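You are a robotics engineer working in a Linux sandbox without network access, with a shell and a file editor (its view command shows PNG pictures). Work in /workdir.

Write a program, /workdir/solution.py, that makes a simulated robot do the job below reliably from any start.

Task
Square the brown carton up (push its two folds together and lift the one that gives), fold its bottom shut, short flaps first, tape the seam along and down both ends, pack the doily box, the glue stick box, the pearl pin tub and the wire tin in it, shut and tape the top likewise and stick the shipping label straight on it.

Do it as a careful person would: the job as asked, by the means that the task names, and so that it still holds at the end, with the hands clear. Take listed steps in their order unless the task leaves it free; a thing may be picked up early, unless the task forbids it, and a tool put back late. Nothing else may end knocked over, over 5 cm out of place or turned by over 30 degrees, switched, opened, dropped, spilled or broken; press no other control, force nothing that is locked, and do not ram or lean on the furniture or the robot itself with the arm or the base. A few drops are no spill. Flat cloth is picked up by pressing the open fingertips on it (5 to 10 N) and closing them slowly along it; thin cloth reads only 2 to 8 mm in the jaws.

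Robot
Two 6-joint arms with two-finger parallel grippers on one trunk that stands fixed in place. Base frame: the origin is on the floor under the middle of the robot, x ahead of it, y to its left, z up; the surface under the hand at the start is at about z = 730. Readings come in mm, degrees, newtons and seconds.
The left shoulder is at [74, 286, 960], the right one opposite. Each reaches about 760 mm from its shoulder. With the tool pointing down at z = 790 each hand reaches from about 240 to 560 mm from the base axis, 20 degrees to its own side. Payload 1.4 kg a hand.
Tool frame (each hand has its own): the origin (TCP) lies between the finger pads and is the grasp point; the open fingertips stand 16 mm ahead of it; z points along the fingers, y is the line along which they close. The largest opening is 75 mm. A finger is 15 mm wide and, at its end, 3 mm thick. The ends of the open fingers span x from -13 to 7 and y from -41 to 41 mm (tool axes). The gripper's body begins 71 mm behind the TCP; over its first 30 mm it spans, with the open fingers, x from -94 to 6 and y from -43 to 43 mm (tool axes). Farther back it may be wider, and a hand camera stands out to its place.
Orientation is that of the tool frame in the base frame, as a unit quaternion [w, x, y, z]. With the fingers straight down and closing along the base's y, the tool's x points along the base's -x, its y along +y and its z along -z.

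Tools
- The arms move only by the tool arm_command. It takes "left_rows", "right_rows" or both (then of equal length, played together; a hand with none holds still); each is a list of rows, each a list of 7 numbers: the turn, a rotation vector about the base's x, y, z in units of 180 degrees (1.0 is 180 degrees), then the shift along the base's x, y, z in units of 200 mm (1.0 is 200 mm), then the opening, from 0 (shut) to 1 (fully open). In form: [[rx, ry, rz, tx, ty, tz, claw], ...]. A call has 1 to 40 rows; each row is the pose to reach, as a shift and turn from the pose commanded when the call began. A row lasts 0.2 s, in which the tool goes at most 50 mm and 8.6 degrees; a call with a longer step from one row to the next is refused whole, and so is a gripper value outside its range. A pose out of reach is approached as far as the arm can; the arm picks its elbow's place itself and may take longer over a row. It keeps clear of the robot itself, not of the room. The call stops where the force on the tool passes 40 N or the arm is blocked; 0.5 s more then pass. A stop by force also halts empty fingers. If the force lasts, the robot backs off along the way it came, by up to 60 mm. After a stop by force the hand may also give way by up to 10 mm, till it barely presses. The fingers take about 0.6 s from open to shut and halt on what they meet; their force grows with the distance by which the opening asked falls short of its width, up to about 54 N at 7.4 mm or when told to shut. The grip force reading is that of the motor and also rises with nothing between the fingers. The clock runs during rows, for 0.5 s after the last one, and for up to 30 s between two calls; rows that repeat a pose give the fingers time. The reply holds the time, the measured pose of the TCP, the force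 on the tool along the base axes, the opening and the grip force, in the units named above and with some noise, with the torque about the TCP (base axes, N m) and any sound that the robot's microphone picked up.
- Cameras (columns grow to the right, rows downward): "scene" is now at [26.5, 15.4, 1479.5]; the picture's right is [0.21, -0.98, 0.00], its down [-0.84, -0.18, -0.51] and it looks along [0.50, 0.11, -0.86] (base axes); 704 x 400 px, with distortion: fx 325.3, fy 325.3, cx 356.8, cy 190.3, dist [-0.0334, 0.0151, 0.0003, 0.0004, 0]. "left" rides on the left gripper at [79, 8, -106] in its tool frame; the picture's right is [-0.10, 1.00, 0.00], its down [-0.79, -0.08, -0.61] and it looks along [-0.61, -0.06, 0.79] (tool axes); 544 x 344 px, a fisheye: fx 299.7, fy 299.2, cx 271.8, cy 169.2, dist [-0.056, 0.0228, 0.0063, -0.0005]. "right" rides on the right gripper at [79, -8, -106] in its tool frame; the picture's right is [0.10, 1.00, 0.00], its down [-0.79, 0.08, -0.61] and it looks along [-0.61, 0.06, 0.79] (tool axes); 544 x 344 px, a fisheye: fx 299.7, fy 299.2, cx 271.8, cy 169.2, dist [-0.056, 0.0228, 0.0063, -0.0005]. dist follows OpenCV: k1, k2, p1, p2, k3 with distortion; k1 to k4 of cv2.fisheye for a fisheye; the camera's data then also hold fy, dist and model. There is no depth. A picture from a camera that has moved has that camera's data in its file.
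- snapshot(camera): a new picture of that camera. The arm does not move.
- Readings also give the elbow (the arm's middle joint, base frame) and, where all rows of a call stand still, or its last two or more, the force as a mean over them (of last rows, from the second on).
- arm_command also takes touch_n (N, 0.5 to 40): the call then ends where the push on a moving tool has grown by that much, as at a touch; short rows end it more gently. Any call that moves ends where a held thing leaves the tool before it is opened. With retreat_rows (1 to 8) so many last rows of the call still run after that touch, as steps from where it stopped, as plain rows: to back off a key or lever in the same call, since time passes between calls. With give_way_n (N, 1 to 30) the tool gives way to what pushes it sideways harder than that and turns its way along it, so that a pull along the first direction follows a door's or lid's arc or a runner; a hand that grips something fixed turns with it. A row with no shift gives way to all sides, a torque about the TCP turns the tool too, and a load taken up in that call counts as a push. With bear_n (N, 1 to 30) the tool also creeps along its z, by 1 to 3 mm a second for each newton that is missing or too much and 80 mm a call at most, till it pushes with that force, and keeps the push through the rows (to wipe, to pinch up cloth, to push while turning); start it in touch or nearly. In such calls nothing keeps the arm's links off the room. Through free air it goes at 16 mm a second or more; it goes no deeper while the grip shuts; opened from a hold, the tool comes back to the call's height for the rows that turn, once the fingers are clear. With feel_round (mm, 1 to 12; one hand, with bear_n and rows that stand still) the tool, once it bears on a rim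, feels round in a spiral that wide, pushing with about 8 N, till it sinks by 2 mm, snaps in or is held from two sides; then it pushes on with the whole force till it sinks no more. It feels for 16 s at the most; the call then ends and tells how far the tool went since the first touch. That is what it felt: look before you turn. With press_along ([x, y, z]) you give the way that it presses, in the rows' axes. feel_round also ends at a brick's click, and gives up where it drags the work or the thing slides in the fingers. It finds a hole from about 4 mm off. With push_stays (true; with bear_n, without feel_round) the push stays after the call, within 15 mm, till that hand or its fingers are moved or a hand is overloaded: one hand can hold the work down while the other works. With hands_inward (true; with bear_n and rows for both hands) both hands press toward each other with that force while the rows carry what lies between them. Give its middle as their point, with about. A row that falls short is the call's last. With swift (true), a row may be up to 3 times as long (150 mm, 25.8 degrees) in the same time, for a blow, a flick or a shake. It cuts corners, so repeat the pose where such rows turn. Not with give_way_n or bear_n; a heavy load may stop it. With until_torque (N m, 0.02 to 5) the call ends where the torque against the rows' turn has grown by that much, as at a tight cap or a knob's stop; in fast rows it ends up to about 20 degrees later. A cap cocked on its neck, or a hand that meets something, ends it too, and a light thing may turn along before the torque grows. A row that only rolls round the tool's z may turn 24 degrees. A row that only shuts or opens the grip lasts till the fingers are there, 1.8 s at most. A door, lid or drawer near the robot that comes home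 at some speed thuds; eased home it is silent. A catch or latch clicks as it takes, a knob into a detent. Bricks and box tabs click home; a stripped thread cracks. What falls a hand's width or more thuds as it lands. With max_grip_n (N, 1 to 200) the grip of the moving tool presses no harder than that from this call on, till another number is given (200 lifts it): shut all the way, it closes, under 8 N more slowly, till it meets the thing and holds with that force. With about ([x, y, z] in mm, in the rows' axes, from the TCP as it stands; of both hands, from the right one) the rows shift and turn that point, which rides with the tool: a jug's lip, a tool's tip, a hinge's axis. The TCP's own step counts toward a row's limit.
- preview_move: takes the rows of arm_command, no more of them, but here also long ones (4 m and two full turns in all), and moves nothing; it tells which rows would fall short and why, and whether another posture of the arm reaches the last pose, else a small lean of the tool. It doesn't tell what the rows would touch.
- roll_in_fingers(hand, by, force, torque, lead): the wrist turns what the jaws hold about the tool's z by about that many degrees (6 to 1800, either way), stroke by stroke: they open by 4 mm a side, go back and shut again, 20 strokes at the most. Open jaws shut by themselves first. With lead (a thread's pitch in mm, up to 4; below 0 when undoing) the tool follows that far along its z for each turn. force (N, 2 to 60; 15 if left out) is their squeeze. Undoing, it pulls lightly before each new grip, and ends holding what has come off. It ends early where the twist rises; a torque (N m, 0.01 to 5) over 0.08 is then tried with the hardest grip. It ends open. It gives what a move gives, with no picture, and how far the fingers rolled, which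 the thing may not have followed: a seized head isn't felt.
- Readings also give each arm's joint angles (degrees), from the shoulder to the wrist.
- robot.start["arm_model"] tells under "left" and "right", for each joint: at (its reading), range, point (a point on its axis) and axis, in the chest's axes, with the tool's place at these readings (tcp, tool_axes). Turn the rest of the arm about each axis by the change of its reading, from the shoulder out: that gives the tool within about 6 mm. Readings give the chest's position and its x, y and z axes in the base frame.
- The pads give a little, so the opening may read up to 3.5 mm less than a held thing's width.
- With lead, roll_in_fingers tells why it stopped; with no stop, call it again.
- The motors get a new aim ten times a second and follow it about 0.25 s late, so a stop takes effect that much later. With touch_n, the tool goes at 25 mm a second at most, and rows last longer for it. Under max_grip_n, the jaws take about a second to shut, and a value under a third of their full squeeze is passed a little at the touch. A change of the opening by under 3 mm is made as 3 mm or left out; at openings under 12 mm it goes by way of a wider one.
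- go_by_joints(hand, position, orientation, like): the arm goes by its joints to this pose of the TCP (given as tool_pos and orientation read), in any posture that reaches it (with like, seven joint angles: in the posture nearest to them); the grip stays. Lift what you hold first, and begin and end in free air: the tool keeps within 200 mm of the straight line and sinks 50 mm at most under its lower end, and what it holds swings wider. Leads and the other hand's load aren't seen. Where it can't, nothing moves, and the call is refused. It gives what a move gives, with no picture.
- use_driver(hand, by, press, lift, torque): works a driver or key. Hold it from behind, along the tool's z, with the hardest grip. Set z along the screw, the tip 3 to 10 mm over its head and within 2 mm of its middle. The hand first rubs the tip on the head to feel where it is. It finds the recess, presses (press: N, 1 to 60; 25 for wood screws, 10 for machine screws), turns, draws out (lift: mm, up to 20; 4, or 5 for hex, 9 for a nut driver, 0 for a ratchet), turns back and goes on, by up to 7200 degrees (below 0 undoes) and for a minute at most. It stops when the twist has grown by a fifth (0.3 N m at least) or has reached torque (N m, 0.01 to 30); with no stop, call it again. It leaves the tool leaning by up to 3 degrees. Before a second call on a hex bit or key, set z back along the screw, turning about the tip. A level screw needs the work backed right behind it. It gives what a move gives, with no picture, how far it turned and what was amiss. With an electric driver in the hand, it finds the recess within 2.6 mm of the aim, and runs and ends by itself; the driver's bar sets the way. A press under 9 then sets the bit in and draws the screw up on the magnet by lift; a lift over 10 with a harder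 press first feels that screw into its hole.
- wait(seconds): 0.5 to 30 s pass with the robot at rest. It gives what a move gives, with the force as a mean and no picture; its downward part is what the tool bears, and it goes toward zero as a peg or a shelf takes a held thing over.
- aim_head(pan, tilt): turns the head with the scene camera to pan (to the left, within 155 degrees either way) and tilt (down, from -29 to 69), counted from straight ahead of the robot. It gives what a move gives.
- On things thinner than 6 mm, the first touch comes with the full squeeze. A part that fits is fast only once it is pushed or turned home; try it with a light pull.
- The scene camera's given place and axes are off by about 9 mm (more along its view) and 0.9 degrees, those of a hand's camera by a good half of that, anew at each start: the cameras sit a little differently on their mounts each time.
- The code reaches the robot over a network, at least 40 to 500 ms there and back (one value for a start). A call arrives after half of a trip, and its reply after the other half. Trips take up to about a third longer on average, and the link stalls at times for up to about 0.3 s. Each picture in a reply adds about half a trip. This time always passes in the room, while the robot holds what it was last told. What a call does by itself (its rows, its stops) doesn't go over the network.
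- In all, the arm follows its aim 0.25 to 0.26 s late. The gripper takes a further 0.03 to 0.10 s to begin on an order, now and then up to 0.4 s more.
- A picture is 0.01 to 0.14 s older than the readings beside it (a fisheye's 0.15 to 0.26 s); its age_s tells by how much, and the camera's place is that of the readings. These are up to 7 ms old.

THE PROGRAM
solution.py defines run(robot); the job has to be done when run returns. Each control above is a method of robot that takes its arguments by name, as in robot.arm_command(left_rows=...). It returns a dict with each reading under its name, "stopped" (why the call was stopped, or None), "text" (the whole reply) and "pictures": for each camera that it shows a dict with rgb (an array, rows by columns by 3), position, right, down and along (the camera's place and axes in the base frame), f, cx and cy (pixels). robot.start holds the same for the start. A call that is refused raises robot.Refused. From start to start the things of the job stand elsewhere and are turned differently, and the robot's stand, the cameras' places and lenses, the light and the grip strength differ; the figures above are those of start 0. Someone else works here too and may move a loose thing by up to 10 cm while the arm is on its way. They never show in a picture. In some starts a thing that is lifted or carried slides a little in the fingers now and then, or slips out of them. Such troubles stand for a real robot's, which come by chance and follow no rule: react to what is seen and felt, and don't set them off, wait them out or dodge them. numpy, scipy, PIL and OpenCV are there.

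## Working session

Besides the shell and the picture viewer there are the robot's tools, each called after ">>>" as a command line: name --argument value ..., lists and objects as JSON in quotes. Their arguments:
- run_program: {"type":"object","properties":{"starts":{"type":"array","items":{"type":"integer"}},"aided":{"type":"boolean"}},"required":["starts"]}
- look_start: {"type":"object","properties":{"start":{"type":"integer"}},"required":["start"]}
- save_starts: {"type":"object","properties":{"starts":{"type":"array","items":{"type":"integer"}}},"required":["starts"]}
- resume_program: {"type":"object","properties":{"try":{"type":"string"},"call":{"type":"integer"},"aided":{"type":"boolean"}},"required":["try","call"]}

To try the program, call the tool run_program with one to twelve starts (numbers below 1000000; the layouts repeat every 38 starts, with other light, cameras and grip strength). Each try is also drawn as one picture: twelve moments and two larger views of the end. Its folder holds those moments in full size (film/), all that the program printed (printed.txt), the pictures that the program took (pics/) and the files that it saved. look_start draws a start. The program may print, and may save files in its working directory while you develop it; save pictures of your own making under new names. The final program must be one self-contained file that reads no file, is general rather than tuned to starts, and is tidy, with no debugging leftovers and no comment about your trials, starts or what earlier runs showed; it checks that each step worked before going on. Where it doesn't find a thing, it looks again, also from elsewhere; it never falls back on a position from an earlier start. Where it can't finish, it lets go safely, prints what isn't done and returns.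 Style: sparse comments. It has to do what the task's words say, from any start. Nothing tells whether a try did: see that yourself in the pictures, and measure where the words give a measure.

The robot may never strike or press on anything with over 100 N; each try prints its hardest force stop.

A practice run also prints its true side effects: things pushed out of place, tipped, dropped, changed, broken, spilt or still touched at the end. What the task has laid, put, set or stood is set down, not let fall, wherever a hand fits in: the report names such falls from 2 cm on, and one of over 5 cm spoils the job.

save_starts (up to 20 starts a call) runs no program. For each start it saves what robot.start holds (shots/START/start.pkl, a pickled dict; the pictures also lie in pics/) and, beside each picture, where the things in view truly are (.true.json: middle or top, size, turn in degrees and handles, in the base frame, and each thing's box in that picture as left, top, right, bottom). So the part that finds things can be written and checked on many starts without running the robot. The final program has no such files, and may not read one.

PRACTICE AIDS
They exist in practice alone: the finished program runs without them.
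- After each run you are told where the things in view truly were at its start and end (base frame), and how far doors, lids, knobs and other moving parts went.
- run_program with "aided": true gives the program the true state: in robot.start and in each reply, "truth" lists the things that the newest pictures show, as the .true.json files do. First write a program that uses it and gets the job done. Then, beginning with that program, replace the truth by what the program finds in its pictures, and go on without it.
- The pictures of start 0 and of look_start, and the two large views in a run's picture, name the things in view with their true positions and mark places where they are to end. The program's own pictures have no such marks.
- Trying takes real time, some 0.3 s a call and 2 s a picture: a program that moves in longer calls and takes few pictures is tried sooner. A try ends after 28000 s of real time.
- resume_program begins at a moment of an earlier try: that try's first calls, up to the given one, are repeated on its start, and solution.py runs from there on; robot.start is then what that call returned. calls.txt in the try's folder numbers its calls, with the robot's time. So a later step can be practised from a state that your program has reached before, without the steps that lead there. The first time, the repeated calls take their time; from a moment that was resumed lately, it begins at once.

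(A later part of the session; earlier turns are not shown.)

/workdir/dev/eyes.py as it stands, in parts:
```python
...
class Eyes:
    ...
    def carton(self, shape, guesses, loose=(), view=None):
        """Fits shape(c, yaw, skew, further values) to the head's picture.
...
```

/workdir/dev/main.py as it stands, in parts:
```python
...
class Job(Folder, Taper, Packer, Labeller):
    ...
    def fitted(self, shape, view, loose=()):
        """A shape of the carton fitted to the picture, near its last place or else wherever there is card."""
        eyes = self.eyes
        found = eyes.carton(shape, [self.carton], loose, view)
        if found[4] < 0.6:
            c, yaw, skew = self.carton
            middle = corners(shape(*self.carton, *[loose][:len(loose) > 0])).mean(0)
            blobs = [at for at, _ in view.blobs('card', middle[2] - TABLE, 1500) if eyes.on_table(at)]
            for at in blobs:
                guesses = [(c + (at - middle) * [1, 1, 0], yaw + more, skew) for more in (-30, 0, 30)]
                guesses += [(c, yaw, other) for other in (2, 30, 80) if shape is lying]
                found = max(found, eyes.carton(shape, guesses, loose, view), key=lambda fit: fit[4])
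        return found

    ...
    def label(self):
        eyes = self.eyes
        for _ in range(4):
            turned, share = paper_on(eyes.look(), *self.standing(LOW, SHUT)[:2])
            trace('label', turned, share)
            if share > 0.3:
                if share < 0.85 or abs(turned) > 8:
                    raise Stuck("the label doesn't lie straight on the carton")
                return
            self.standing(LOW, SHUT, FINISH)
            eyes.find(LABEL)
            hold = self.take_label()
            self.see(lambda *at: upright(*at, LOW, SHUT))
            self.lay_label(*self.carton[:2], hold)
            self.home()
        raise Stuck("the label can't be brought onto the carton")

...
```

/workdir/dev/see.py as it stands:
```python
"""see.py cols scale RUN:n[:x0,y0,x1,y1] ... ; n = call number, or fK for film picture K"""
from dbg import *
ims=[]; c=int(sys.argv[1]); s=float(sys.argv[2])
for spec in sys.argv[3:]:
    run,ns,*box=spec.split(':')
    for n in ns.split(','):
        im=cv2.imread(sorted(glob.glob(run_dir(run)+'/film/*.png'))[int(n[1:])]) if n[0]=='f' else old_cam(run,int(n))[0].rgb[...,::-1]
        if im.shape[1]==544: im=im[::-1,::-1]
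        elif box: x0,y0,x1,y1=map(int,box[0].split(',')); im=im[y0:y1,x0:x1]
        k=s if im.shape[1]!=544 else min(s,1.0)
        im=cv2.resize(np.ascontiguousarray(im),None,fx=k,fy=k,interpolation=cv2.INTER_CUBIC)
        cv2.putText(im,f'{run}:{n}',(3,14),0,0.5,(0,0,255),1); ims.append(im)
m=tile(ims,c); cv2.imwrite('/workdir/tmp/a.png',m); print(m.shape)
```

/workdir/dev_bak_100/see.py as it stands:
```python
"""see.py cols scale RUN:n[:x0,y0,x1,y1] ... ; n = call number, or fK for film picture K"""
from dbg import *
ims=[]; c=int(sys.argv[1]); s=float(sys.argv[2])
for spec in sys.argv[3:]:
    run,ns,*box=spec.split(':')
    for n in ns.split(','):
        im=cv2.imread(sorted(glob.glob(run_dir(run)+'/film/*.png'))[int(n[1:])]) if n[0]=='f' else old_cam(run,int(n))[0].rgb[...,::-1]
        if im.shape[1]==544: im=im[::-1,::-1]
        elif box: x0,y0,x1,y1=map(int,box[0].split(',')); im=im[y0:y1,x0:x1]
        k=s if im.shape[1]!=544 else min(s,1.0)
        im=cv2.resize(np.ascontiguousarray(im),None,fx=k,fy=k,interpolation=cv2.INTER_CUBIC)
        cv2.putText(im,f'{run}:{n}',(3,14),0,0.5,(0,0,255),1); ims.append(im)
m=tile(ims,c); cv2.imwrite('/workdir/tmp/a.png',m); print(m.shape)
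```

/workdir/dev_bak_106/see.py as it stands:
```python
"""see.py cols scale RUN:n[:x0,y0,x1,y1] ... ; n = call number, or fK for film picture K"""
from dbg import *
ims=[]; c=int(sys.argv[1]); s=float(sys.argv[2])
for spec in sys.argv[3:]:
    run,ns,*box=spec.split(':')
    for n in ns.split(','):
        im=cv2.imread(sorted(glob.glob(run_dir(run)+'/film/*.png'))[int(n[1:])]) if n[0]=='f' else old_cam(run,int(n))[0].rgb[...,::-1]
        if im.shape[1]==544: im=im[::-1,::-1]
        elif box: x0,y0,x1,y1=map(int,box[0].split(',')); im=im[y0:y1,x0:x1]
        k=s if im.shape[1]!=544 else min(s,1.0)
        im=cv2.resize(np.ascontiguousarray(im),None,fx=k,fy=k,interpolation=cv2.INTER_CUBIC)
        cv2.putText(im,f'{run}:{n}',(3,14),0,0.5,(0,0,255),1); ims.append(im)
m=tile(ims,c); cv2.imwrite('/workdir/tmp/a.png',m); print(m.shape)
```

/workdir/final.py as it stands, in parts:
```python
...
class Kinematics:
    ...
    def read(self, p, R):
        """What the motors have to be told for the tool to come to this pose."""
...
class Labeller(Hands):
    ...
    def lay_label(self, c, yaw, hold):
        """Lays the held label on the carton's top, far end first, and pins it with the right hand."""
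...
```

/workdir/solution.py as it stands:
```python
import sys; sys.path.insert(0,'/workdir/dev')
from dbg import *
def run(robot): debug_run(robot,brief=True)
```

```bash
cd /workdir/dev; python3 see.py 2 3 118_1058:270,362:270,80,480,270; cd ../runs; grep -h "HEARD" 11[1-8]_start*/log.txt | sed -E 's/^ *#[0-9]+ //' | grep -v "^HEARD rip[, rip]* draw" | sort | uniq -c | sort -rn | head -30; grep -h '^!!' 11[1-8]_start*/log.txt | sed -E 's/#[0-9]+ //; s/row [0-9]+/row N/' | cut -c1-150 | sort | uniq -c | sort -rn | head -40; ls -d 11[1-8]_start* | wc -l
```

```text
(570, 1260, 3)
     56 HEARD snap draw:169<tape:205
     12 HEARD snap draw:169<tape:202
      3 HEARD rip tape:193<tape_seam:190
      2 HEARD snap, rip draw:169<tape:195
      2 HEARD rip, snap tape:206<tape_seam:190
      1 HEARD thud tape:179<tape_seam:190
      1 HEARD thud park_gun:182<tape_seam:191
      1 HEARD snap, rip draw:169<tape:202
      1 HEARD snap, rip draw:169<tape:196
      1 HEARD snap, rip draw:169<tape:185
      1 HEARD snap tape:204<tape_seam:190
      1 HEARD snap tape:190<tape_seam:190
      1 HEARD snap park_gun:182<tape_seam:191
      1 HEARD snap draw:169<tape:197
      1 HEARD snap draw:169<tape:193
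      1 HEARD rip, snap draw:169<tape:197
      1 HEARD rip tape:194<tape_seam:190
      1 HEARD rip tape:190<tape_seam:190
      8 !! Upset the tape doesn't run along the whole seam and down both ends tape_seam:194<attempt:15
      8 !! Upset the doily box can't be moved out of the way make_way:99<square:127
      4 !! Upset stopped in row N (left hand): the arm was blocked (arm near the other arm); the commanded pose is now the mea go:322<carry:328
      3 !! Upset the wire tin has moved confirm:122<take:55
      3 !! Upset the doily box has moved confirm:122<take:55
      2 !! Upset the glue stick box has moved confirm:129<take:55
      2 !! Upset stopped in row N (right hand): the held thing left the tool; the commanded pose is now the measured one tape:179<tape_seam:190
      2 !! Upset stopped in row N (right hand): the held thing left the tool; the commanded pose is now the measured one take_gun:94<tape_seam:189
      2 !! Stuck the doily box can't be found find:116<survey:101
      1 !! Upset the tape gun has moved confirm:129<take_gun:81
      1 !! Upset the tape gun has moved confirm:122<take_gun:81
      1 !! Upset the pearl pin tub has moved confirm:129<take:55
      1 !! Upset the pearl pin tub has moved confirm:123<take:55
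      1 !! Upset the hand met something over the glue stick box take:62<pack:234
      1 !! Upset the gun's handle isn't in the fingers take_gun:89<park:168
      1 !! Upset the glue stick box has moved confirm:122<take:55
      1 !! Upset the doily box has moved confirm:123<take:55
      1 !! Upset the carton can't be brought to its place standing:79<shut_flaps:147
      1 !! Upset stopped in row N (right hand): the held thing left the tool; the commanded pose is now the measured one tape:209<tape_seam:190
      1 !! Upset stopped in row N (right hand): the held thing left the tool; the commanded pose is now the measured one take_gun:94<return_gun:248
      1 !! Upset stopped in row N (right hand): the held thing left the tool; the commanded pose is now the measured one set_down:120<relocate:139
      1 !! Upset stopped in row N (right hand): the held thing left the tool; the commanded pose is now the measured one park_gun:182<tape_seam:191
      1 !! Upset stopped in row N (left hand): the force on the tool passed its limit at 40 N (the readings are from after the  go:304<carry:312
      1 !! Upset a flap doesn't give way fold:236<shut:280
      1 !! Upset a flap doesn't give way fold:236<crease_right:257
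      1 !! Stuck the gun's handle isn't in the fingers attempt:19
      1 !! Stuck the doily box can't be moved out of the way attempt:19
      1 !! Stuck the doily box can't be brought into the carton pack:240<attempt:15
      1 !! Stuck stopped in row N (left hand): the arm was blocked (arm near the other arm); the commanded pose is now the mea attempt:19
39
```

View /workdir/tmp/a.png

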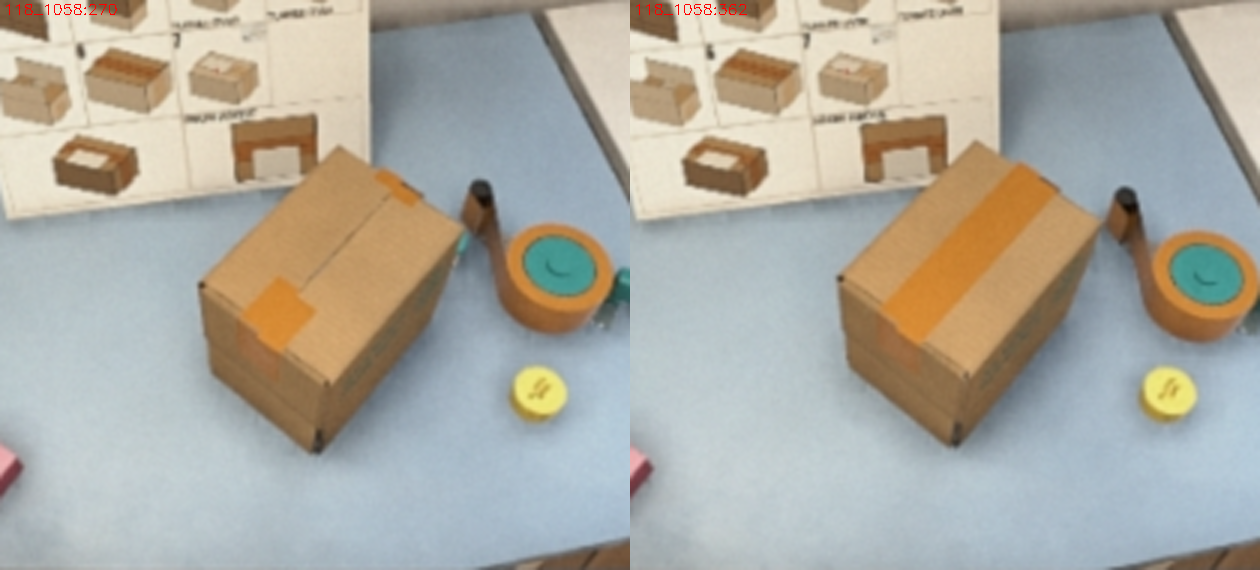

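```bash
cd /workdir/runs; for f in 11[1-8]_start*/log.txt; do if grep -q "tape doesn't run" $f; then echo "$f"; grep -E "~ (wall|top|left wall)|@[0-9]+ taped|HEARD.*(snap|thud)|^!!|^== (5|12) " $f | cut -c1-120 | sed 's/^ */   /'; fi; done | head -150
```

```text
111_start21/log.txt
   == 5 taping the bottom call 222 t376 | c[359, -106, 846] y-44 t90 bbf=32 fbf=52 lbf=89 lw=87 rbf=92
   ~ wall [ 99.   -3.7 -52.3] 9.957867759460955
   ~ top [67.3 -3.8  8.2] [-1.1 -0.7  6.5]
   ~ left wall [-111.4   -5.8  -49.6] -6.231369897513405 -1.6011274986959734
   @278 taped [0.0, 0.0, 0.11] 0.2s
   !! #278 Upset the tape doesn't run along the whole seam and down both ends tape_seam:194<attempt:15
   !! #301 Upset stopped in row 4 (right hand): the held thing left the tool; the commanded pose is now the measured one ta
   ~ wall [103.5  -1.5 -52.8] 4.896787436132673
   ~ top [74.9  0.3 13.1] [0.3 0.2 6.2]
   ~ left wall [-118.5   -0.8  -49.3] -5.7995550885625295 2.449650947528653
   #344 HEARD snap draw:169<tape:202
   @370 taped [1.0, 1.0, 1.0] 0.2s
   == 12 taping the top call 523 t981 | c[475, 4, 777] y-45 t90 bbf=90 btf=51 fbf=90 ftf=50 lbf=90 ltf=87 lw=90 rbf=90 | do
   ~ wall [100.7  -3.  -43.1] 8.782308369243557
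   ~ top [102.  -24.7  -3.2] [ 4.8 -3.  -2.4]
   ~ top [100.7 -22.9   0.5] [ 2.4 -6.  -3.8]
   #553 HEARD snap, rip draw:169<tape:195
   #554 HEARD rip, snap draw:169<tape:197
   ~ left wall [-66.4 -33.    9.1] 2.038042740799148 7.523523919571062
   #565 HEARD snap park_gun:182<tape_seam:191
   @584 taped [0.58, 0.0, 1.0] 0.3s
   !! #584 Upset the tape doesn't run along the whole seam and down both ends tape_seam:194<attempt:15
   ~ wall [101.7  -2.1 -43.5] 8.26589952895427
   ~ top [101.9 -20.3  -1.6] [ 5.3 -2.7 -1.5]
   ~ top [ 98.8 -16.1   3.6] [ 4.2 -4.1 -1.4]
   #628 HEARD snap tape:190<tape_seam:190
   ~ left wall [-64.1 -33.5   8.3] -1.4005589195771817 1.9617646667604731
   #642 HEARD snap, rip draw:169<tape:202
   #647 HEARD rip, snap tape:206<tape_seam:190
   @667 taped [0.59, 0.0, 1.0] 0.2s
   !! #667 Upset the tape doesn't run along the whole seam and down both ends tape_seam:194<attempt:15
   ~ wall [103.1  -0.9 -43.2] 8.473386438143631
   ~ top [102.4 -20.4  -2.2] [-0.7 -3.7 -4.2]
   ~ top [ 98.9 -17.5   4.4] [ 3.1 -4.1 -2.1]
   ~ left wall [-43.3 -50.4  49.6] -4.902203360693056 2.903241955052863
   #725 HEARD snap tape:204<tape_seam:190
   @748 taped [0.48, 0.0, 1.0] 0.3s
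   !! #748 Upset the tape doesn't run along the whole seam and down both ends tape_seam:194<attempt:15
   !! #757 Upset stopped in row 6 (left hand): the force on the tool passed its limit at 40 N (the readings are from after 
   ~ wall [102.8  -1.9 -42.7] 6.856816453003537
   ~ top [103.8 -21.7  -2.8] [ 2.2 -2.9 -4.2]
   ~ top [ 99.5 -17.1   3.3] [ 1.8 -3.9 -3.7]
   #814 HEARD snap, rip draw:169<tape:195
   #815 HEARD snap draw:169<tape:197
   ~ left wall [-63.9 -31.8   8.4] -0.6343100977623031 4.078907304644304
   #825 HEARD rip, snap tape:206<tape_seam:190
   #826 HEARD thud park_gun:182<tape_seam:191
   !! #826 Upset stopped in row 8 (right hand): the held thing left the tool; the commanded pose is now the measured one pa
   !! #847 Upset the tape gun has moved confirm:122<take_gun:81
   !! #871 Upset the gun's handle isn't in the fingers take_gun:89<park:168
   !! #876 Stuck the gun's handle isn't in the fingers attempt:19
111_start24/log.txt
   == 5 taping the bottom call 197 t329 | c[358, -111, 846] y-44 t90 bbf=38 fbf=53 lbf=89 lw=88 rbf=90
   ~ wall [ 99.6  -2.7 -51.8] 7.679006300038905
   ~ top [68.2 -8.2  5. ] [-2.5 -0.9  3.5]
   #229 HEARD snap draw:169<tape:193
   ~ left wall [-112.3   -6.5  -53.9] -4.737481623354985 -4.6358024783078235
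   @261 taped [0.17, 0.0, 1.0] 0.2s
   !! #261 Upset the tape doesn't run along the whole seam and down both ends tape_seam:194<attempt:15
   ~ wall [104.3   0.6 -52.7] 9.591001281209607
   ~ top [72.4 -5.   6. ] [1.8 0.  4.1]
   ~ left wall [-102.1  -11.9  -48.2] -5.2419918687090545 -4.128165081375528
   #309 HEARD snap draw:169<tape:202
   @335 taped [1.0, 1.0, 1.0] 0.3s
   !! #368 Upset the hand met something over the glue stick box take:62<pack:234
   == 12 taping the top call 523 t977 | c[484, -1, 777] y-45 t90 bbf=90 btf=53 fbf=90 ftf=50 lbf=90 ltf=88 lw=88 rbf=90 rtf
   ~ wall [103.1   0.4 -41.8] 8.204887407755617
   ~ top [71.2 -6.   5.5] [ 1.4 -0.5  4.1]
   ~ left wall [-112.6   -5.3  -43.9] -6.435736261944288 -4.282181255129217
   #561 HEARD snap draw:169<tape:202
   @587 taped [1.0, 1.0, 1.0] 0.2s
112_start24/log.txt
   == 5 taping the bottom call 197 t0 | c[358, -111, 846] y-44 t90 bbf=38 fbf=53 lbf=89 lw=88 rbf=90
   ~ wall [ 97.9  -0.9 -51.6] 8.576587944639886
   ~ top [66.5 -7.5  5.7] [ 1.9 -0.7  4.7]
   ~ left wall [-117.7   -2.9  -54.1] -6.451815757613999 -4.054792515952272
   @269 taped [0.0, 0.0, 0.0] 0.3s
   !! #269 Upset the tape doesn't run along the whole seam and down both ends tape_seam:194<attempt:15
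   ~ wall [102.1  -0.7 -51.3] 8.278390735692236
   ~ top [70.4 -7.7  5.1] [0.6 0.2 4.5]
   ~ left wall [-112.8   -6.   -53.2] -5.874665717471287 -4.311188523941837
   #333 HEARD snap draw:169<tape:202
   @363 taped [1.0, 1.0, 1.0] 0.3s
115_start13/log.txt
   !! #72 Upset the glue stick box has moved confirm:122<take:55
   == 5 taping the bottom call 234 t427 | c[359, -105, 846] y-46 t90 bbf=50 fbf=53 ftf=2 lbf=89 lw=87 rbf=91
   ~ wall [104.7  -3.  -53.4] 9.82748107149751
   #255 HEARD snap, rip draw:169<tape:185
   ~ top [72.5 -8.   6.6] [-0.7 -0.7  4.6]
   ~ left wall [-113.8   -1.9  -54.4] -5.863885344239892 -3.6135331627648384
   #269 HEARD snap draw:169<tape:205
   @296 taped [0.96, 0.56, 0.67] 0.3s
   !! #296 Upset the tape doesn't run along the whole seam and down both ends tape_seam:194<attempt:15
   ~ wall [106.6  -0.8 -52.8] 9.478384732615934
   ~ top [76.  -1.6  9.7] [1.5 0.2 5.1]
   ~ left wall [-110.5   -4.3  -49. ] -6.367219017408485 -1.084942347672154
   #333 HEARD snap draw:169<tape:205
   @359 taped [1.0, 1.0, 1.0] 0.3s
   == 12 taping the top call 512 t1025 | c[481, 0, 777] y-44 t90 bbf=90 btf=53 fbf=90 ftf=50 lbf=90 ltf=88 lw=87 rbf=90 rtf
   ~ wall [102.8  -0.1 -42.2] 9.427815856955263
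   ~ top [68.6 -6.   4.2] [-1.1 -1.2  4.4]
   ~ left wall [-113.2   -4.8  -46.7] -5.612718144780076 -6.2355704286869695
   #546 HEARD snap draw:169<tape:205
   @572 taped [1.0, 1.0, 1.0] 0.3s
118_start1058/log.txt
   == 5 taping the bottom call 218 t324 | c[368, -110, 846] y-44 t90 bbf=50 fbf=53 lbf=89 lw=87 rbf=89
   ~ wall [105.4  -1.8 -52.1] 7.275002084281342
   ~ top [79.7  5.4 17.1] [ 0.2 -1.   7.1]
   #248 HEARD snap, rip draw:169<tape:196
   ~ left wall [-116.9   -1.2  -45.3] -7.528038345744409 6.235068451770303
   #254 HEARD snap draw:169<tape:205
   @280 taped [0.28, 1.0, 1.0] 0.2s
   !! #280 Upset the tape doesn't run along the whole seam and down both ends tape_seam:194<attempt:15
   ~ wall [106.7  -0.7 -52.7] 11.556915580969273
   ~ top [74.3 -5.1  6.6] [ 0.1 -0.2  5.9]
   ~ left wall [-103.1   -9.1  -48.7] -3.7170645211256956 -3.5980289368054628
   #346 HEARD snap draw:169<tape:205
   @372 taped [1.0, 1.0, 1.0] 0.3s
   == 12 taping the top call 546 t910 | c[484, 2, 777] y-44 t90 bbf=90 btf=53 fbf=90 ftf=50 lbf=90 ltf=89 lw=87 rbf=90 rtf=
   !! #564 Upset stopped in row 25 (right hand): the held thing left the tool; the commanded pose is now the measured one t
   ~ wall [103.6  -1.3 -42.4] 9.398168230595337
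   ~ top [73.1 -6.5  6.1] [ 0.4 -0.3  3.6]
   ~ left wall [-112.8   -2.4  -42.9] -6.614121435766256 -3.5857123432762137
   #650 HEARD snap draw:169<tape:205
   @676 taped [1.0, 1.0, 1.0] 0.2s
```

```bash
cd /workdir; python3 build.py && cp final.py solution.py
```

```text
2252 lines; longest 146 ; unused: [] ; twice: set()
```

>>> run_program --starts '[3001,1091]'

```text
start 3001: the program ran to its end; ended at 1163 s after 538 calls; force stops 0; side effects: none; picture: runs/125_start3001/film.png
truly, at the start (base frame, mm): brown carton middle [374.0, -62.0, 732.0], turned -79.0 degrees; doily box middle [461.0, 132.0, 746.0], turned -40.0 degrees; brown carton inside top [335.0, -69.0, 803.0], turned -79.0 degrees; glue stick box middle [486.0, 372.0, 741.0], turned 38.0 degrees; pearl pin tub middle [612.0, -283.0, 747.0], turned -78.0 degrees; wire tin middle [753.0, -391.0, 743.0], turned -34.0 degrees; shipping label middle [549.0, 273.0, 805.0], turned -90.0 degrees; doily ruffle middle [285.0, 504.0, 769.0], turned 31.0 degrees; doily ruffle middle [202.0, 488.0, 769.0], turned -16.0 degrees; doily ruffle middle [268.0, 588.0, 769.0], turned -110.0 degrees; ribbon bow middle [390.0, 524.0, 762.0], turned 101.0 degrees; doily ruffle middle [186.0, 572.0, 769.0], turned -157.0 degrees; pick board middle [277.0, 546.0, 743.0], turned -79.0 degrees; doily ruffle middle [351.0, 604.0, 769.0], turned -63.0 degrees; brown carton back bottom flap middle [321.0, -215.0, 741.0], turned to 0.0 degrees (shut 90.0, open 0.0); teal tape gun middle [507.0, -485.0, 759.0], turned 21.0 degrees
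truly, at the end (base frame, mm): brown carton middle [473.0, -8.0, 777.0], turned -50.0 degrees; shipping label middle [400.0, -66.0, 825.0], turned -137.0 degrees; doily ruffle middle [285.0, 504.0, 769.0], turned 31.0 degrees; doily ruffle middle [202.0, 488.0, 769.0], turned -16.0 degrees; ribbon bow middle [390.0, 524.0, 762.0], turned 101.0 degrees; doily ruffle middle [268.0, 588.0, 769.0], turned -110.0 degrees; doily ruffle middle [186.0, 572.0, 769.0], turned -157.0 degrees; pick board middle [277.0, 546.0, 743.0], turned -79.0 degrees; doily ruffle middle [351.0, 604.0, 769.0], turned -63.0 degrees; teal tape gun middle [505.0, -484.0, 759.0], turned 23.0 degrees; label feeder middle [575.0, 273.0, 767.0], turned -90.0 degrees; brown carton back wall middle [368.0, -105.0, 777.0], turned to 92.7 degrees (shut 90.0, open 0.0); brown carton back top flap middle [395.0, -82.0, 823.0], turned to 90.1 degrees (shut 90.0, open 0.0); brown carton right top flap middle [462.0, -108.0, 819.0], turned to 90.4 degrees (shut 90.0, open 0.0); brown carton right wall middle [486.0, -135.0, 777.0], turned to 87.3 degrees (shut 90.0, open 0.0)
truly, parts that move: brown carton back bottom flap turns from 90 (shut) to 0 (open) degrees: 0 at the start, -1.3 to 90.3 on the way, 90 at the end; brown carton left wall turns from 90 (shut) to 0 (open) degrees: 2 at the start, 2 to 135 on the way, 87.3 at the end; brown carton left top flap turns from 90 (shut) to 0 (open) degrees: 0 at the start, -5.2 to 95.7 on the way, 89.9 at the end; brown carton left bottom flap turns from 90 (shut) to 0 (open) degrees: 0 at the start, -5.3 to 98.3 on the way, 89.7 at the end; brown carton front top flap turns from 90 (shut) to 0 (open) degrees: 0 at the start, -1.3 to 90.4 on the way, 90.2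 at the end; brown carton front bottom flap turns from 90 (shut) to 0 (open) degrees: 0 at the start, -0.3 to 90.6 on the way, 90 at the end; brown carton back wall turns from 90 (shut) to 0 (open) degrees: 178 at the start, 45 to 178 on the way, 92.7 at the end; brown carton back top flap turns from 90 (shut) to 0 (open) degrees: 0 at the start, -0.6 to 90.4 on the way, 90.1 at the end
The carton is packed, taped and labelled.

start 1091: the program ran to its end; ended at 1017 s after 610 calls; force stops 0; side effects: none; picture: runs/125_start1091/film.png
truly, at the start (base frame, mm): brown carton middle [370.0, -140.0, 732.0], turned -46.0 degrees; doily box middle [255.0, 150.0, 746.0], turned 28.0 degrees; brown carton inside top [342.0, -167.0, 803.0], turned -46.0 degrees; glue stick box middle [290.0, 306.0, 741.0], turned -171.0 degrees; pearl pin tub middle [640.0, -212.0, 747.0], turned -69.0 degrees; wire tin middle [660.0, -338.0, 743.0], turned -41.0 degrees; shipping label middle [576.0, 304.0, 805.0], turned -101.0 degrees; brown carton left bottom flap middle [293.0, -172.0, 738.0], turned to 0.0 degrees (shut 90.0, open 0.0); brown carton front bottom flap middle [312.0, -196.0, 732.0], turned to 0.0 degrees (shut 90.0, open 0.0); brown carton left wall middle [349.0, -118.0, 738.0], turned to 2.0 degrees (shut 90.0, open 0.0); brown carton back bottom flap middle [409.0, -297.0, 741.0], turned to 0.0 degrees (shut 90.0, open 0.0); brown carton back wall middle [467.0, -240.0, 741.0], turned to 178.0 degrees (shut 90.0, open 0.0); brown carton left top flap middle [404.0, -64.0, 738.0], turned to 0.0 degrees (shut 90.0, open 0.0); brown carton front top flap middle [428.0, -83.0, 732.0], turned to 0.0 degrees (shut 90.0, open 0.0);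 brown carton back top flap middle [526.0, -183.0, 741.0], turned to 0.0 degrees (shut 90.0, open 0.0); teal tape gun middle [471.0, -450.0, 759.0], turned 21.0 degrees
truly, at the end (base frame, mm): brown carton middle [475.0, -13.0, 777.0], turned -56.0 degrees; shipping label middle [398.0, -62.0, 825.0], turned -141.0 degrees; doily ruffle middle [249.0, 539.0, 769.0], turned 31.0 degrees; doily ruffle middle [167.0, 523.0, 769.0], turned -16.0 degrees; ribbon bow middle [355.0, 559.0, 762.0], turned 101.0 degrees; doily ruffle middle [233.0, 623.0, 769.0], turned -110.0 degrees; pick board middle [241.0, 581.0, 743.0], turned -79.0 degrees; doily ruffle middle [316.0, 639.0, 769.0], turned -63.0 degrees; doily ruffle middle [151.0, 607.0, 769.0], turned -157.0 degrees; teal tape gun middle [469.0, -451.0, 759.0], turned 22.0 degrees; label feeder middle [602.0, 299.0, 767.0], turned -101.0 degrees; brown carton back wall middle [359.0, -99.0, 777.0], turned to 92.7 degrees (shut 90.0, open 0.0); brown carton right top flap middle [453.0, -112.0, 819.0], turned to 89.9 degrees (shut 90.0, open 0.0); brown carton back top flap middle [389.0, -79.0, 823.0], turned to 90.1 degrees (shut 90.0, open 0.0); brown carton right wall middle [474.0, -140.0, 777.0], turned to 87.3 degrees (shut 90.0, open 0.0); brown carton left wall middle [360.0, 28.0, 777.0], turned to 87.3 degrees (shut 90.0, open 0.0)
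truly, parts that move: brown carton left bottom flap turns from 90 (shut) to 0 (open) degrees: 0 at the start, -5.3 to 95.9 on the way, 89.7 at the end; brown carton front bottom flap turns from 90 (shut) to 0 (open) degrees: 0 at the start, -0.5 to 90.4 on the way, 90 at the end; brown carton left wall turns from 90 (shut) to 0 (open) degrees: 2 at the start, 2 to 135 on the way, 87.3 at the end; brown carton back bottom flap turns from 90 (shut) to 0 (open) degrees: 0 at the start, -1.3 to 90.3 on the way, 90 at the end; brown carton back wall turns from 90 (shut) to 0 (open) degrees: 178 at the start, 45 to 178 on the way, 92.7 at the end; brown carton left top flap turns from 90 (shut) to 0 (open) degrees: 0 at the start, -5.7 to 95 on the way, 89.8 at the end; brown carton front top flap turns from 90 (shut) to 0 (open) degrees: 0 at the start, -1.4 to 90.3 on the way, 90.2 at the end; brown carton back top flap turns from 90 (shut) to 0 (open) degrees: 0 at the start, -1.8 to 90.3 on the way, 90.1 at the end
The carton is packed, taped and labelled.
```

View /workdir/runs/125_start3001/film.png

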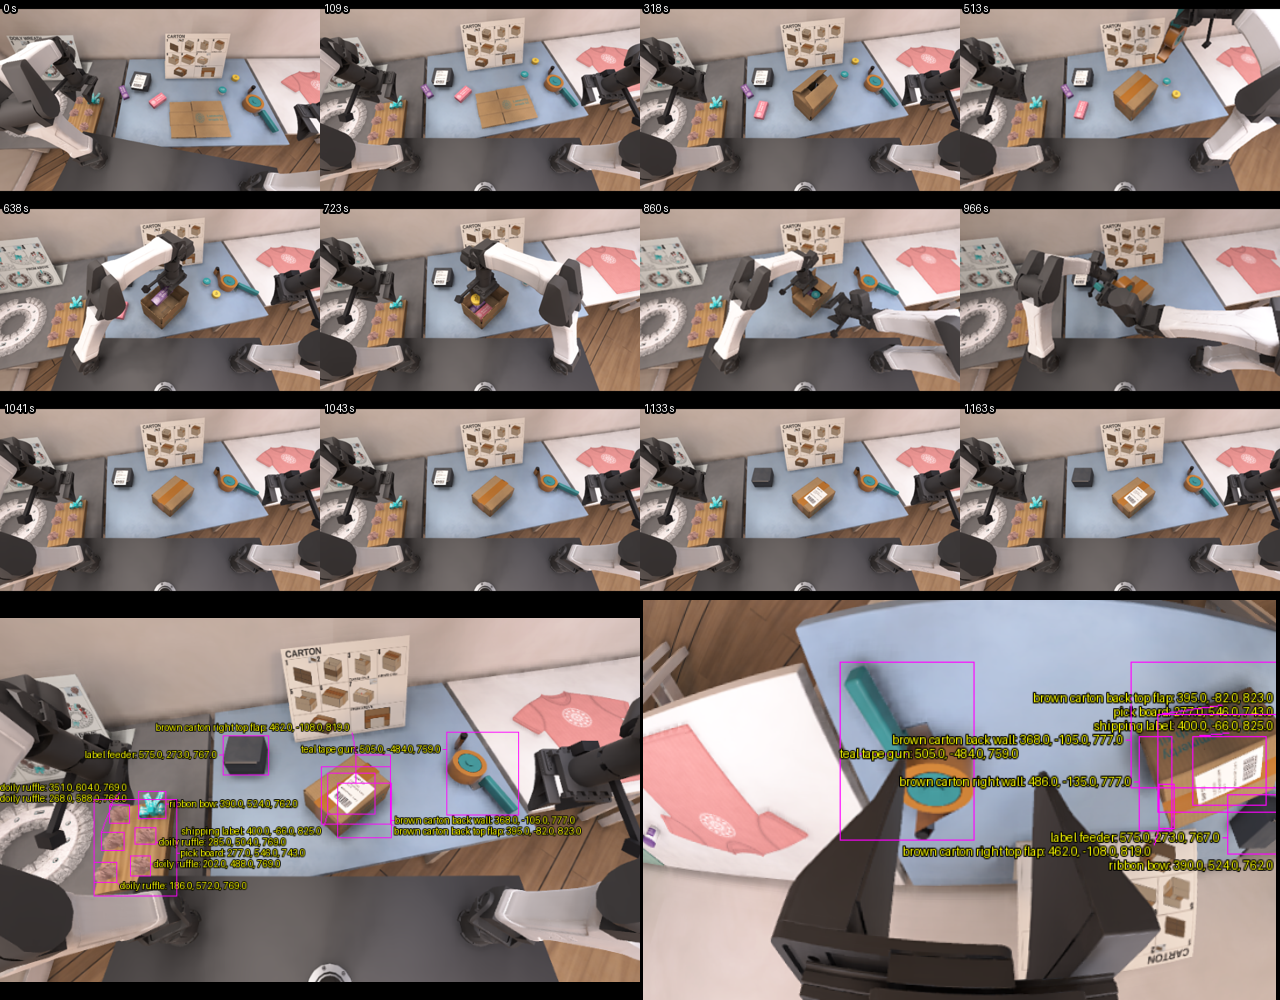

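```bash
cd /workdir; cp final.py fallback_125.py; cp -r dev dev_bak_125; ls runs/125_start3001/film
```

```text
00_0s.png
01_109s.png
02_318s.png
03_513s.png
04_638s.png
05_723s.png
06_860s.png
07_966s.png
08_1041s.png
09_1043s.png
10_1133s.png
11_1163s.png
```

```bash
cd /workdir/runs; ls -l --time-style=full-iso 125_start3001/{solution.py,film.png} 125_start1091/{solution.py,film.png} | cut -c30-; for f in 11[5-8]_start*/log.txt; do echo "$(dirname $f) $(grep -E '~ label' $f | tail -1 | cut -c9-22) $(grep '== done' $f | sed -E 's/.*(c\[[^]]*\] y[-0-9]*).* lw=([0-9]*).*shipping/\1 lw \2/')"; done
```

```text
310 1970-01-01 00:00:00.000000000 +0000 125_start1091/film.png
870 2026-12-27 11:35:19.384722005 +0000 125_start1091/solution.py
128 1970-01-01 00:00:00.000000000 +0000 125_start3001/film.png
870 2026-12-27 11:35:20.639145812 +0000 125_start3001/solution.py
115_start12 l 0.0 0.999192 c[477, -11, 777] y-53 lw 87 -4,-21,96 y-89 t0
115_start13 l 0.7742201685 c[472, -10, 777] y-53 lw 87 -0,-19,96 y-87 t0
115_start21 l 2.7263109683 c[474, -4, 777] y-49 lw 87 -5,-21,95 y-86 t0
115_start24 l 1.1691393852 c[477, -11, 777] y-52 lw 87 -3,-20,95 y-89 t0
115_start5 l 1.3803540468 c[476, -13, 777] y-54 lw 87 -3,-20,95 y-88 t0
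115_start6 l 1.7714698314 c[483, -20, 777] y-53 lw 87 1,-17,96 y-87 t0
116_start25 l 0.0 1.017716 c[476, -10, 777] y-52 lw 87 -8,-20,95 y-89 t0
116_start26 l 0.8680514693 c[481, -9, 777] y-49 lw 87 -5,-23,95 y-88 t0
116_start27  
116_start28 l 2.1747438907 c[476, -10, 777] y-51 lw 87 -5,-19,96 y-87 t0
116_start29 l 0.0 0.969586 c[477, -14, 777] y-52 lw 87 -1,-20,96 y-88 t0
116_start30 l 0.8425243496 c[470, -11, 777] y-56 lw 87 -2,-17,95 y-89 t0
116_start31 l 0.0 1.000981 c[472, -14, 777] y-53 lw 87 -6,-22,96 y-88 t0
117_start27 l 2.4195094108 c[475, -11, 777] y-49 lw 87 -6,-19,96 y-87 t0
117_start32 l 1.5074357986 c[474, -14, 777] y-55 lw 87 -4,-17,96 y-87 t0
117_start33 l 0.0 0.996825 c[479, -15, 777] y-51 lw 87 -2,-22,95 y-90 t0
117_start34 l 1.7098139524 c[476, -14, 777] y-50 lw 87 -8,-22,95 y-88 t0
117_start35 l 0.8951737284 c[476, -9, 777] y-49 lw 87 -1,-20,95 y-88 t0
117_start36  
117_start37 l 2.7927021980 c[484, -8, 777] y-49 lw 87 -4,-22,95 y-87 t0
118_start1003 l 0.0 0.988342 c[480, -10, 777] y-51 lw 87 -2,-22,96 y-88 t0
118_start1014 l 3.2704880237 c[479, -10, 777] y-52 lw 87 -4,-20,96 y-87 t0
118_start1025 l 0.0 1.006694 c[477, -11, 777] y-51 lw 87 -5,-19,95 y-89 t0
118_start1036  
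118_start1047 l 3.0774552822 c[471, -9, 777] y-53 lw 87 -8,-20,95 y-86 t0
118_start1058 l 0.0 1.008771 c[476, -11, 777] y-51 lw 87 -3,-19,96 y-90 t0
118_start1069 l 1.6846843957 c[480, -5, 777] y-48 lw 87 -4,-19,95 y-87 t0
118_start1080 l 0.7345210313 c[478, -11, 777] y-52 lw 87 -6,-21,95 y-89 t0
118_start1091  
118_start36 l 0.0 1.025565 c[477, -17, 777] y-52 lw 87 -1,-20,95 y-88 t0
```

```bash
cd /workdir/dev; cat > sub.py <<'E'
def sub(f,a,b):
    f='/workdir/dev/'+f; s=open(f).read(); assert s.count(a)==1,(f,a,s.count(a)); open(f,'w').write(s.replace(a,b))
E
python3 - <<'E'
from sub import sub
sub('main.py',"""            self.lay_label(*self.carton[:2], hold)
""","""            c, yaw, skew = self.carton
            self.lay_label(c, yaw + np.clip(skew - 90, -6, 6) / 2, hold)
""")
E
cp ../full.py ../solution.py; cat ../solution.py
```

```text
import sys; sys.path.insert(0,'/workdir/dev')
from dbg import *
def run(robot): debug_run(robot,brief=True)
```

>>> run_program --starts '[4000,4001,4002,4003,4004,4005,4006,4007,4008,4009,4010,4011]' --aided true

```text
start 4000: the program ran to its end; ended at 1082 s after 588 calls; force stops 0; side effects: none; picture: runs/126_start4000/film.png
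truly, at the start (base frame, mm): brown carton middle [352.0, -16.0, 732.0], turned -63.0 degrees; doily box middle [326.0, 185.0, 746.0], turned 142.0 degrees; brown carton inside top [317.0, -34.0, 803.0], turned -63.0 degrees; glue stick box middle [262.0, 298.0, 741.0], turned -101.0 degrees; pearl pin tub middle [581.0, -236.0, 747.0], turned 35.0 degrees; wire tin middle [682.0, -313.0, 743.0], turned -10.0 degrees; shipping label middle [494.0, 233.0, 805.0], turned -94.0 degrees; brown carton left wall middle [339.0, 10.0, 738.0], turned to 2.0 degrees (shut 90.0, open 0.0); brown carton left top flap middle [408.0, 46.0, 738.0], turned to 0.0 degrees (shut 90.0, open 0.0); brown carton left bottom flap middle [270.0, -25.0, 738.0], turned to 0.0 degrees (shut 90.0, open 0.0); brown carton front top flap middle [425.0, 21.0, 732.0], turned to 0.0 degrees (shut 90.0, open 0.0); brown carton front bottom flap middle [280.0, -54.0, 732.0], turned to 0.0 degrees (shut 90.0, open 0.0); label feeder middle [520.0, 232.0, 767.0], turned -94.0 degrees; teal tape gun middle [485.0, -448.0, 759.0], turned 21.0 degrees; brown carton back wall middle [416.0, -141.0, 741.0], turned to 178.0 degrees (shut 90.0, open 0.0); brown carton back top flap middle [489.0, -104.0, 741.0], turned to 0.0 degrees (shut 90.0, open 0.0)
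truly, at the end (base frame, mm): shipping label middle [401.0, -62.0, 826.0], turned -140.0 degrees; doily ruffle middle [249.0, 539.0, 769.0], turned 31.0 degrees; doily ruffle middle [167.0, 523.0, 769.0], turned -16.0 degrees; ribbon bow middle [355.0, 559.0, 762.0], turned 101.0 degrees; doily ruffle middle [233.0, 623.0, 769.0], turned -110.0 degrees; pick board middle [241.0, 581.0, 743.0], turned -79.0 degrees; doily ruffle middle [316.0, 639.0, 769.0], turned -63.0 degrees; doily ruffle middle [151.0, 607.0, 769.0], turned -157.0 degrees; teal tape gun middle [483.0, -448.0, 759.0], turned 20.0 degrees; label feeder middle [520.0, 232.0, 767.0], turned -94.0 degrees; brown carton back wall middle [365.0, -100.0, 777.0], turned to 92.6 degrees (shut 90.0, open 0.0); brown carton back top flap middle [394.0, -78.0, 823.0], turned to 90.1 degrees (shut 90.0, open 0.0); brown carton right top flap middle [460.0, -107.0, 819.0], turned to 89.9 degrees (shut 90.0, open 0.0); brown carton right wall middle [482.0, -134.0, 777.0], turned to 87.4 degrees (shut 90.0, open 0.0)
truly, parts that move: brown carton left wall turns from 90 (shut) to 0 (open) degrees: 2 at the start, 2 to 135 on the way, 87.4 at the end; brown carton left top flap turns from 90 (shut) to 0 (open) degrees: 0 at the start, -5.2 to 97.5 on the way, 89.9 at the end; brown carton left bottom flap turns from 90 (shut) to 0 (open) degrees: 0 at the start, -4.8 to 98.8 on the way, 89.7 at the end; brown carton front top flap turns from 90 (shut) to 0 (open) degrees: 0 at the start, -3 to 90.3 on the way, 90.2 at the end; brown carton front bottom flap turns from 90 (shut) to 0 (open) degrees: 0 at the start, 0 to 90.4 on the way, 90 at the end; brown carton back wall turns from 90 (shut) to 0 (open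) degrees: 178 at the start, 45 to 178 on the way, 92.6 at the end; brown carton back top flap turns from 90 (shut) to 0 (open) degrees: 0 at the start, -1.6 to 90.3 on the way, 90.1 at the end; brown carton right bottom flap turns from 90 (shut) to 0 (open) degrees: -0 at the start, -0 to 162.5 on the way, 89.7 at the end
!! #72 Upset the doily box has moved confirm:129<take:55
@320 taped [1.0, 1.0, 1.0] 0.3s
@534 taped [1.0, 1.0, 1.0] 0.3s
  ~ label 0.9093804955482483 0.99365189289012
== done call 588 t1082 c[476, -7, 777] y-53 t90 bbf=90 btf=90 fbf=90 ftf=90 lbf=90 ltf=90 lw=87 rbf=90 rtf=90 | doily -23,-9,23 y9 t0 | glue -20,51,18 y10 t0 | pearl 3,2,56 y-54 t0 | wire -54,-8,52 y-74 t0 | shipping -4,-21,96 y-87 t0

start 4001: the program ran to its end; ended at 1028 s after 577 calls; force stops 0; side effects: none; picture: runs/126_start4001/film.png
truly, at the start (base frame, mm): brown carton middle [304.0, 9.0, 732.0], turned -79.0 degrees; doily box middle [423.0, 225.0, 746.0], turned -44.0 degrees; brown carton inside top [265.0, 1.0, 803.0], turned -79.0 degrees; glue stick box middle [331.0, 340.0, 741.0], turned 8.0 degrees; pearl pin tub middle [543.0, -206.0, 747.0], turned 149.0 degrees; wire tin middle [677.0, -305.0, 743.0], turned -165.0 degrees; shipping label middle [479.0, 343.0, 805.0], turned -90.0 degrees; brown carton left wall middle [298.0, 39.0, 738.0], turned to 2.0 degrees (shut 90.0, open 0.0); brown carton left top flap middle [374.0, 53.0, 738.0], turned to 0.0 degrees (shut 90.0, open 0.0); brown carton left bottom flap middle [222.0, 24.0, 738.0], turned to 0.0 degrees (shut 90.0, open 0.0); teal tape gun middle [436.0, -415.0, 759.0], turned 21.0 degrees; brown carton front top flap middle [383.0, 25.0, 732.0], turned to 0.0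 degrees (shut 90.0, open 0.0); brown carton front bottom flap middle [224.0, -7.0, 732.0], turned to 0.0 degrees (shut 90.0, open 0.0); label feeder middle [505.0, 343.0, 767.0], turned -90.0 degrees; brown carton right bottom flap middle [260.0, -173.0, 734.0], turned to -0.0 degrees (shut 90.0, open 0.0); brown carton back wall middle [330.0, -128.0, 741.0], turned to 178.0 degrees (shut 90.0, open 0.0)
truly, at the end (base frame, mm): brown carton middle [471.0, -7.0, 777.0], turned -53.0 degrees; shipping label middle [394.0, -59.0, 826.0], turned -138.0 degrees; doily ruffle middle [214.0, 574.0, 769.0], turned 31.0 degrees; ribbon bow middle [320.0, 595.0, 762.0], turned 101.0 degrees; doily ruffle middle [132.0, 558.0, 769.0], turned -16.0 degrees; teal tape gun middle [435.0, -413.0, 759.0], turned 21.0 degrees; label feeder middle [505.0, 343.0, 767.0], turned -90.0 degrees; doily ruffle middle [198.0, 659.0, 769.0], turned -110.0 degrees; pick board middle [206.0, 617.0, 743.0], turned -79.0 degrees; doily ruffle middle [280.0, 675.0, 769.0], turned -63.0 degrees; brown carton back wall middle [361.0, -99.0, 777.0], turned to 92.7 degrees (shut 90.0, open 0.0); brown carton back top flap middle [389.0, -78.0, 823.0], turned to 90.1 degrees (shut 90.0, open 0.0); brown carton right top flap middle [455.0, -107.0, 819.0], turned to 89.9 degrees (shut 90.0, open 0.0); brown carton right wall middle [478.0, -134.0, 777.0], turned to 87.3 degrees (shut 90.0, open 0.0)
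truly, parts that move: brown carton left wall turns from 90 (shut) to 0 (open) degrees: 2 at the start, 2 to 135 on the way, 87.3 at the end; brown carton left top flap turns from 90 (shut) to 0 (open) degrees: 0 at the start, -5.6 to 99.6 on the way, 89.8 at the end; brown carton left bottom flap turns from 90 (shut) to 0 (open) degrees: 0 at the start, -5.1 to 97.9 on the way, 89.7 at the end; brown carton front top flap turns from 90 (shut) to 0 (open) degrees: 0 at the start, -3.9 to 90.4 on the way, 90.2 at the end; brown carton front bottom flap turns from 90 (shut) to 0 (open) degrees: 0 at the start, -0.4 to 90.4 on the way, 90 at the end; brown carton right bottom flap turns from 90 (shut) to 0 (open) degrees: -0 at the start, -0 to 158.6 on the way, 89.7 at the end; brown carton back wall turns from 90 (shut) to 0 (open) degrees: 178 at the start, 45 to 178 on the way, 92.7 at the end; brown carton right wall turns from 90 (shut) to 0 (open) degrees: 2 at the start, 2 to 92.3 on the way, 87.3 at the end
!! #112 Upset the doily box can't be moved out of the way make_way:99<square:127
@306 taped [1.0, 1.0, 1.0] 0.3s
  #325 touch_down:53<stand_up:209 {'touch_n': 6} L [401.1  59.9 850. ] F[-0.3  0.   0.3] o2.8  stopped in row 18 (left hand): the held thing left the tool; the commanded pose is now the measured one 
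@523 taped [1.0, 1.0, 1.0] 0.3s
  ~ label 3.052882671356201 0.9971722068328717
== done call 577 t1028 c[471, -7, 777] y-53 t90 bbf=90 btf=90 fbf=90 ftf=90 lbf=90 ltf=90 lw=87 rbf=90 rtf=90 | doily -16,-2,23 y8 t0 | glue 1,59,18 y10 t0 | pearl 7,6,56 y72 t0 | wire -50,-6,52 y-6 t0 | shipping -8,-21,96 y-85 t0

start 4002: the program ran to its end; ended at 990 s after 557 calls; force stops 0; side effects: none; picture: runs/126_start4002/film.png
truly, at the start (base frame, mm): brown carton middle [352.0, -94.0, 732.0], turned -71.0 degrees; doily box middle [457.0, 192.0, 746.0], turned 98.0 degrees; brown carton inside top [315.0, -108.0, 803.0], turned -71.0 degrees; glue stick box middle [370.0, 343.0, 741.0], turned -96.0 degrees; pearl pin tub middle [611.0, -205.0, 747.0], turned -66.0 degrees; wire tin middle [634.0, -303.0, 743.0], turned -72.0 degrees; shipping label middle [537.0, 329.0, 805.0], turned -108.0 degrees; teal tape gun middle [435.0, -413.0, 759.0], turned 18.0 degrees; brown carton left wall middle [342.0, -66.0, 738.0], turned to 2.0 degrees (shut 90.0, open 0.0); brown carton left top flap middle [415.0, -41.0, 738.0], turned to 0.0 degrees (shut 90.0, open 0.0); brown carton back bottom flap middle [321.0, -253.0, 741.0], turned to 0.0 degrees (shut 90.0, open 0.0); brown carton left bottom flap middle [269.0, -92.0, 738.0], turned to 0.0 degrees (shut 90.0, open 0.0); brown carton front top flap middle [429.0, -68.0, 732.0], turned to 0.0 degrees (shut 90.0, open 0.0); brown carton front bottom flap middle [275.0, -121.0, 732.0], turned to 0.0 degrees (shut 90.0, open 0.0); brown carton back wall middle [398.0, -227.0, 741.0], turned to 178.0 degrees (shut 90.0, open 0.0); label feeder middle [562.0, 321.0, 767.0], turned -108.0 degrees
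truly, at the end (base frame, mm): brown carton middle [481.0, -11.0, 777.0], turned -51.0 degrees; shipping label middle [412.0, -71.0, 826.0], turned -141.0 degrees; doily ruffle middle [214.0, 574.0, 769.0], turned 31.0 degrees; ribbon bow middle [320.0, 595.0, 762.0], turned 101.0 degrees; doily ruffle middle [132.0, 558.0, 769.0], turned -16.0 degrees; teal tape gun middle [441.0, -417.0, 759.0], turned 18.0 degrees; doily ruffle middle [198.0, 659.0, 769.0], turned -110.0 degrees; pick board middle [206.0, 617.0, 743.0], turned -79.0 degrees; doily ruffle middle [280.0, 675.0, 769.0], turned -63.0 degrees; label feeder middle [562.0, 322.0, 767.0], turned -109.0 degrees; brown carton back wall middle [373.0, -106.0, 777.0], turned to 92.7 degrees (shut 90.0, open 0.0); brown carton back top flap middle [401.0, -83.0, 823.0], turned to 90.1 degrees (shut 90.0, open 0.0); brown carton right top flap middle [467.0, -111.0, 819.0], turned to 89.9 degrees (shut 90.0, open 0.0); brown carton right wall middle [490.0, -138.0, 777.0], turned to 87.3 degrees (shut 90.0, open 0.0)
truly, parts that move: brown carton left wall turns from 90 (shut) to 0 (open) degrees: 2 at the start, 2 to 135 on the way, 87.3 at the end; brown carton left top flap turns from 90 (shut) to 0 (open) degrees: 0 at the start, -5.4 to 95.6 on the way, 89.8 at the end; brown carton back bottom flap turns from 90 (shut) to 0 (open) degrees: 0 at the start, -1.3 to 90.3 on the way, 90 at the end; brown carton left bottom flap turns from 90 (shut) to 0 (open) degrees: 0 at the start, -5.1 to 97.3 on the way, 89.7 at the end; brown carton front top flap turns from 90 (shut) to 0 (open) degrees: 0 at the start, -1.3 to 90.3 on the way, 90.2 at the end; brown carton front bottom flap turns from 90 (shut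) to 0 (open) degrees: 0 at the start, -0.1 to 90.4 on the way, 90 at the end; brown carton back wall turns from 90 (shut) to 0 (open) degrees: 178 at the start, 45 to 178 on the way, 92.7 at the end; brown carton back top flap turns from 90 (shut) to 0 (open) degrees: 0 at the start, -1.6 to 90.4 on the way, 90.1 at the end
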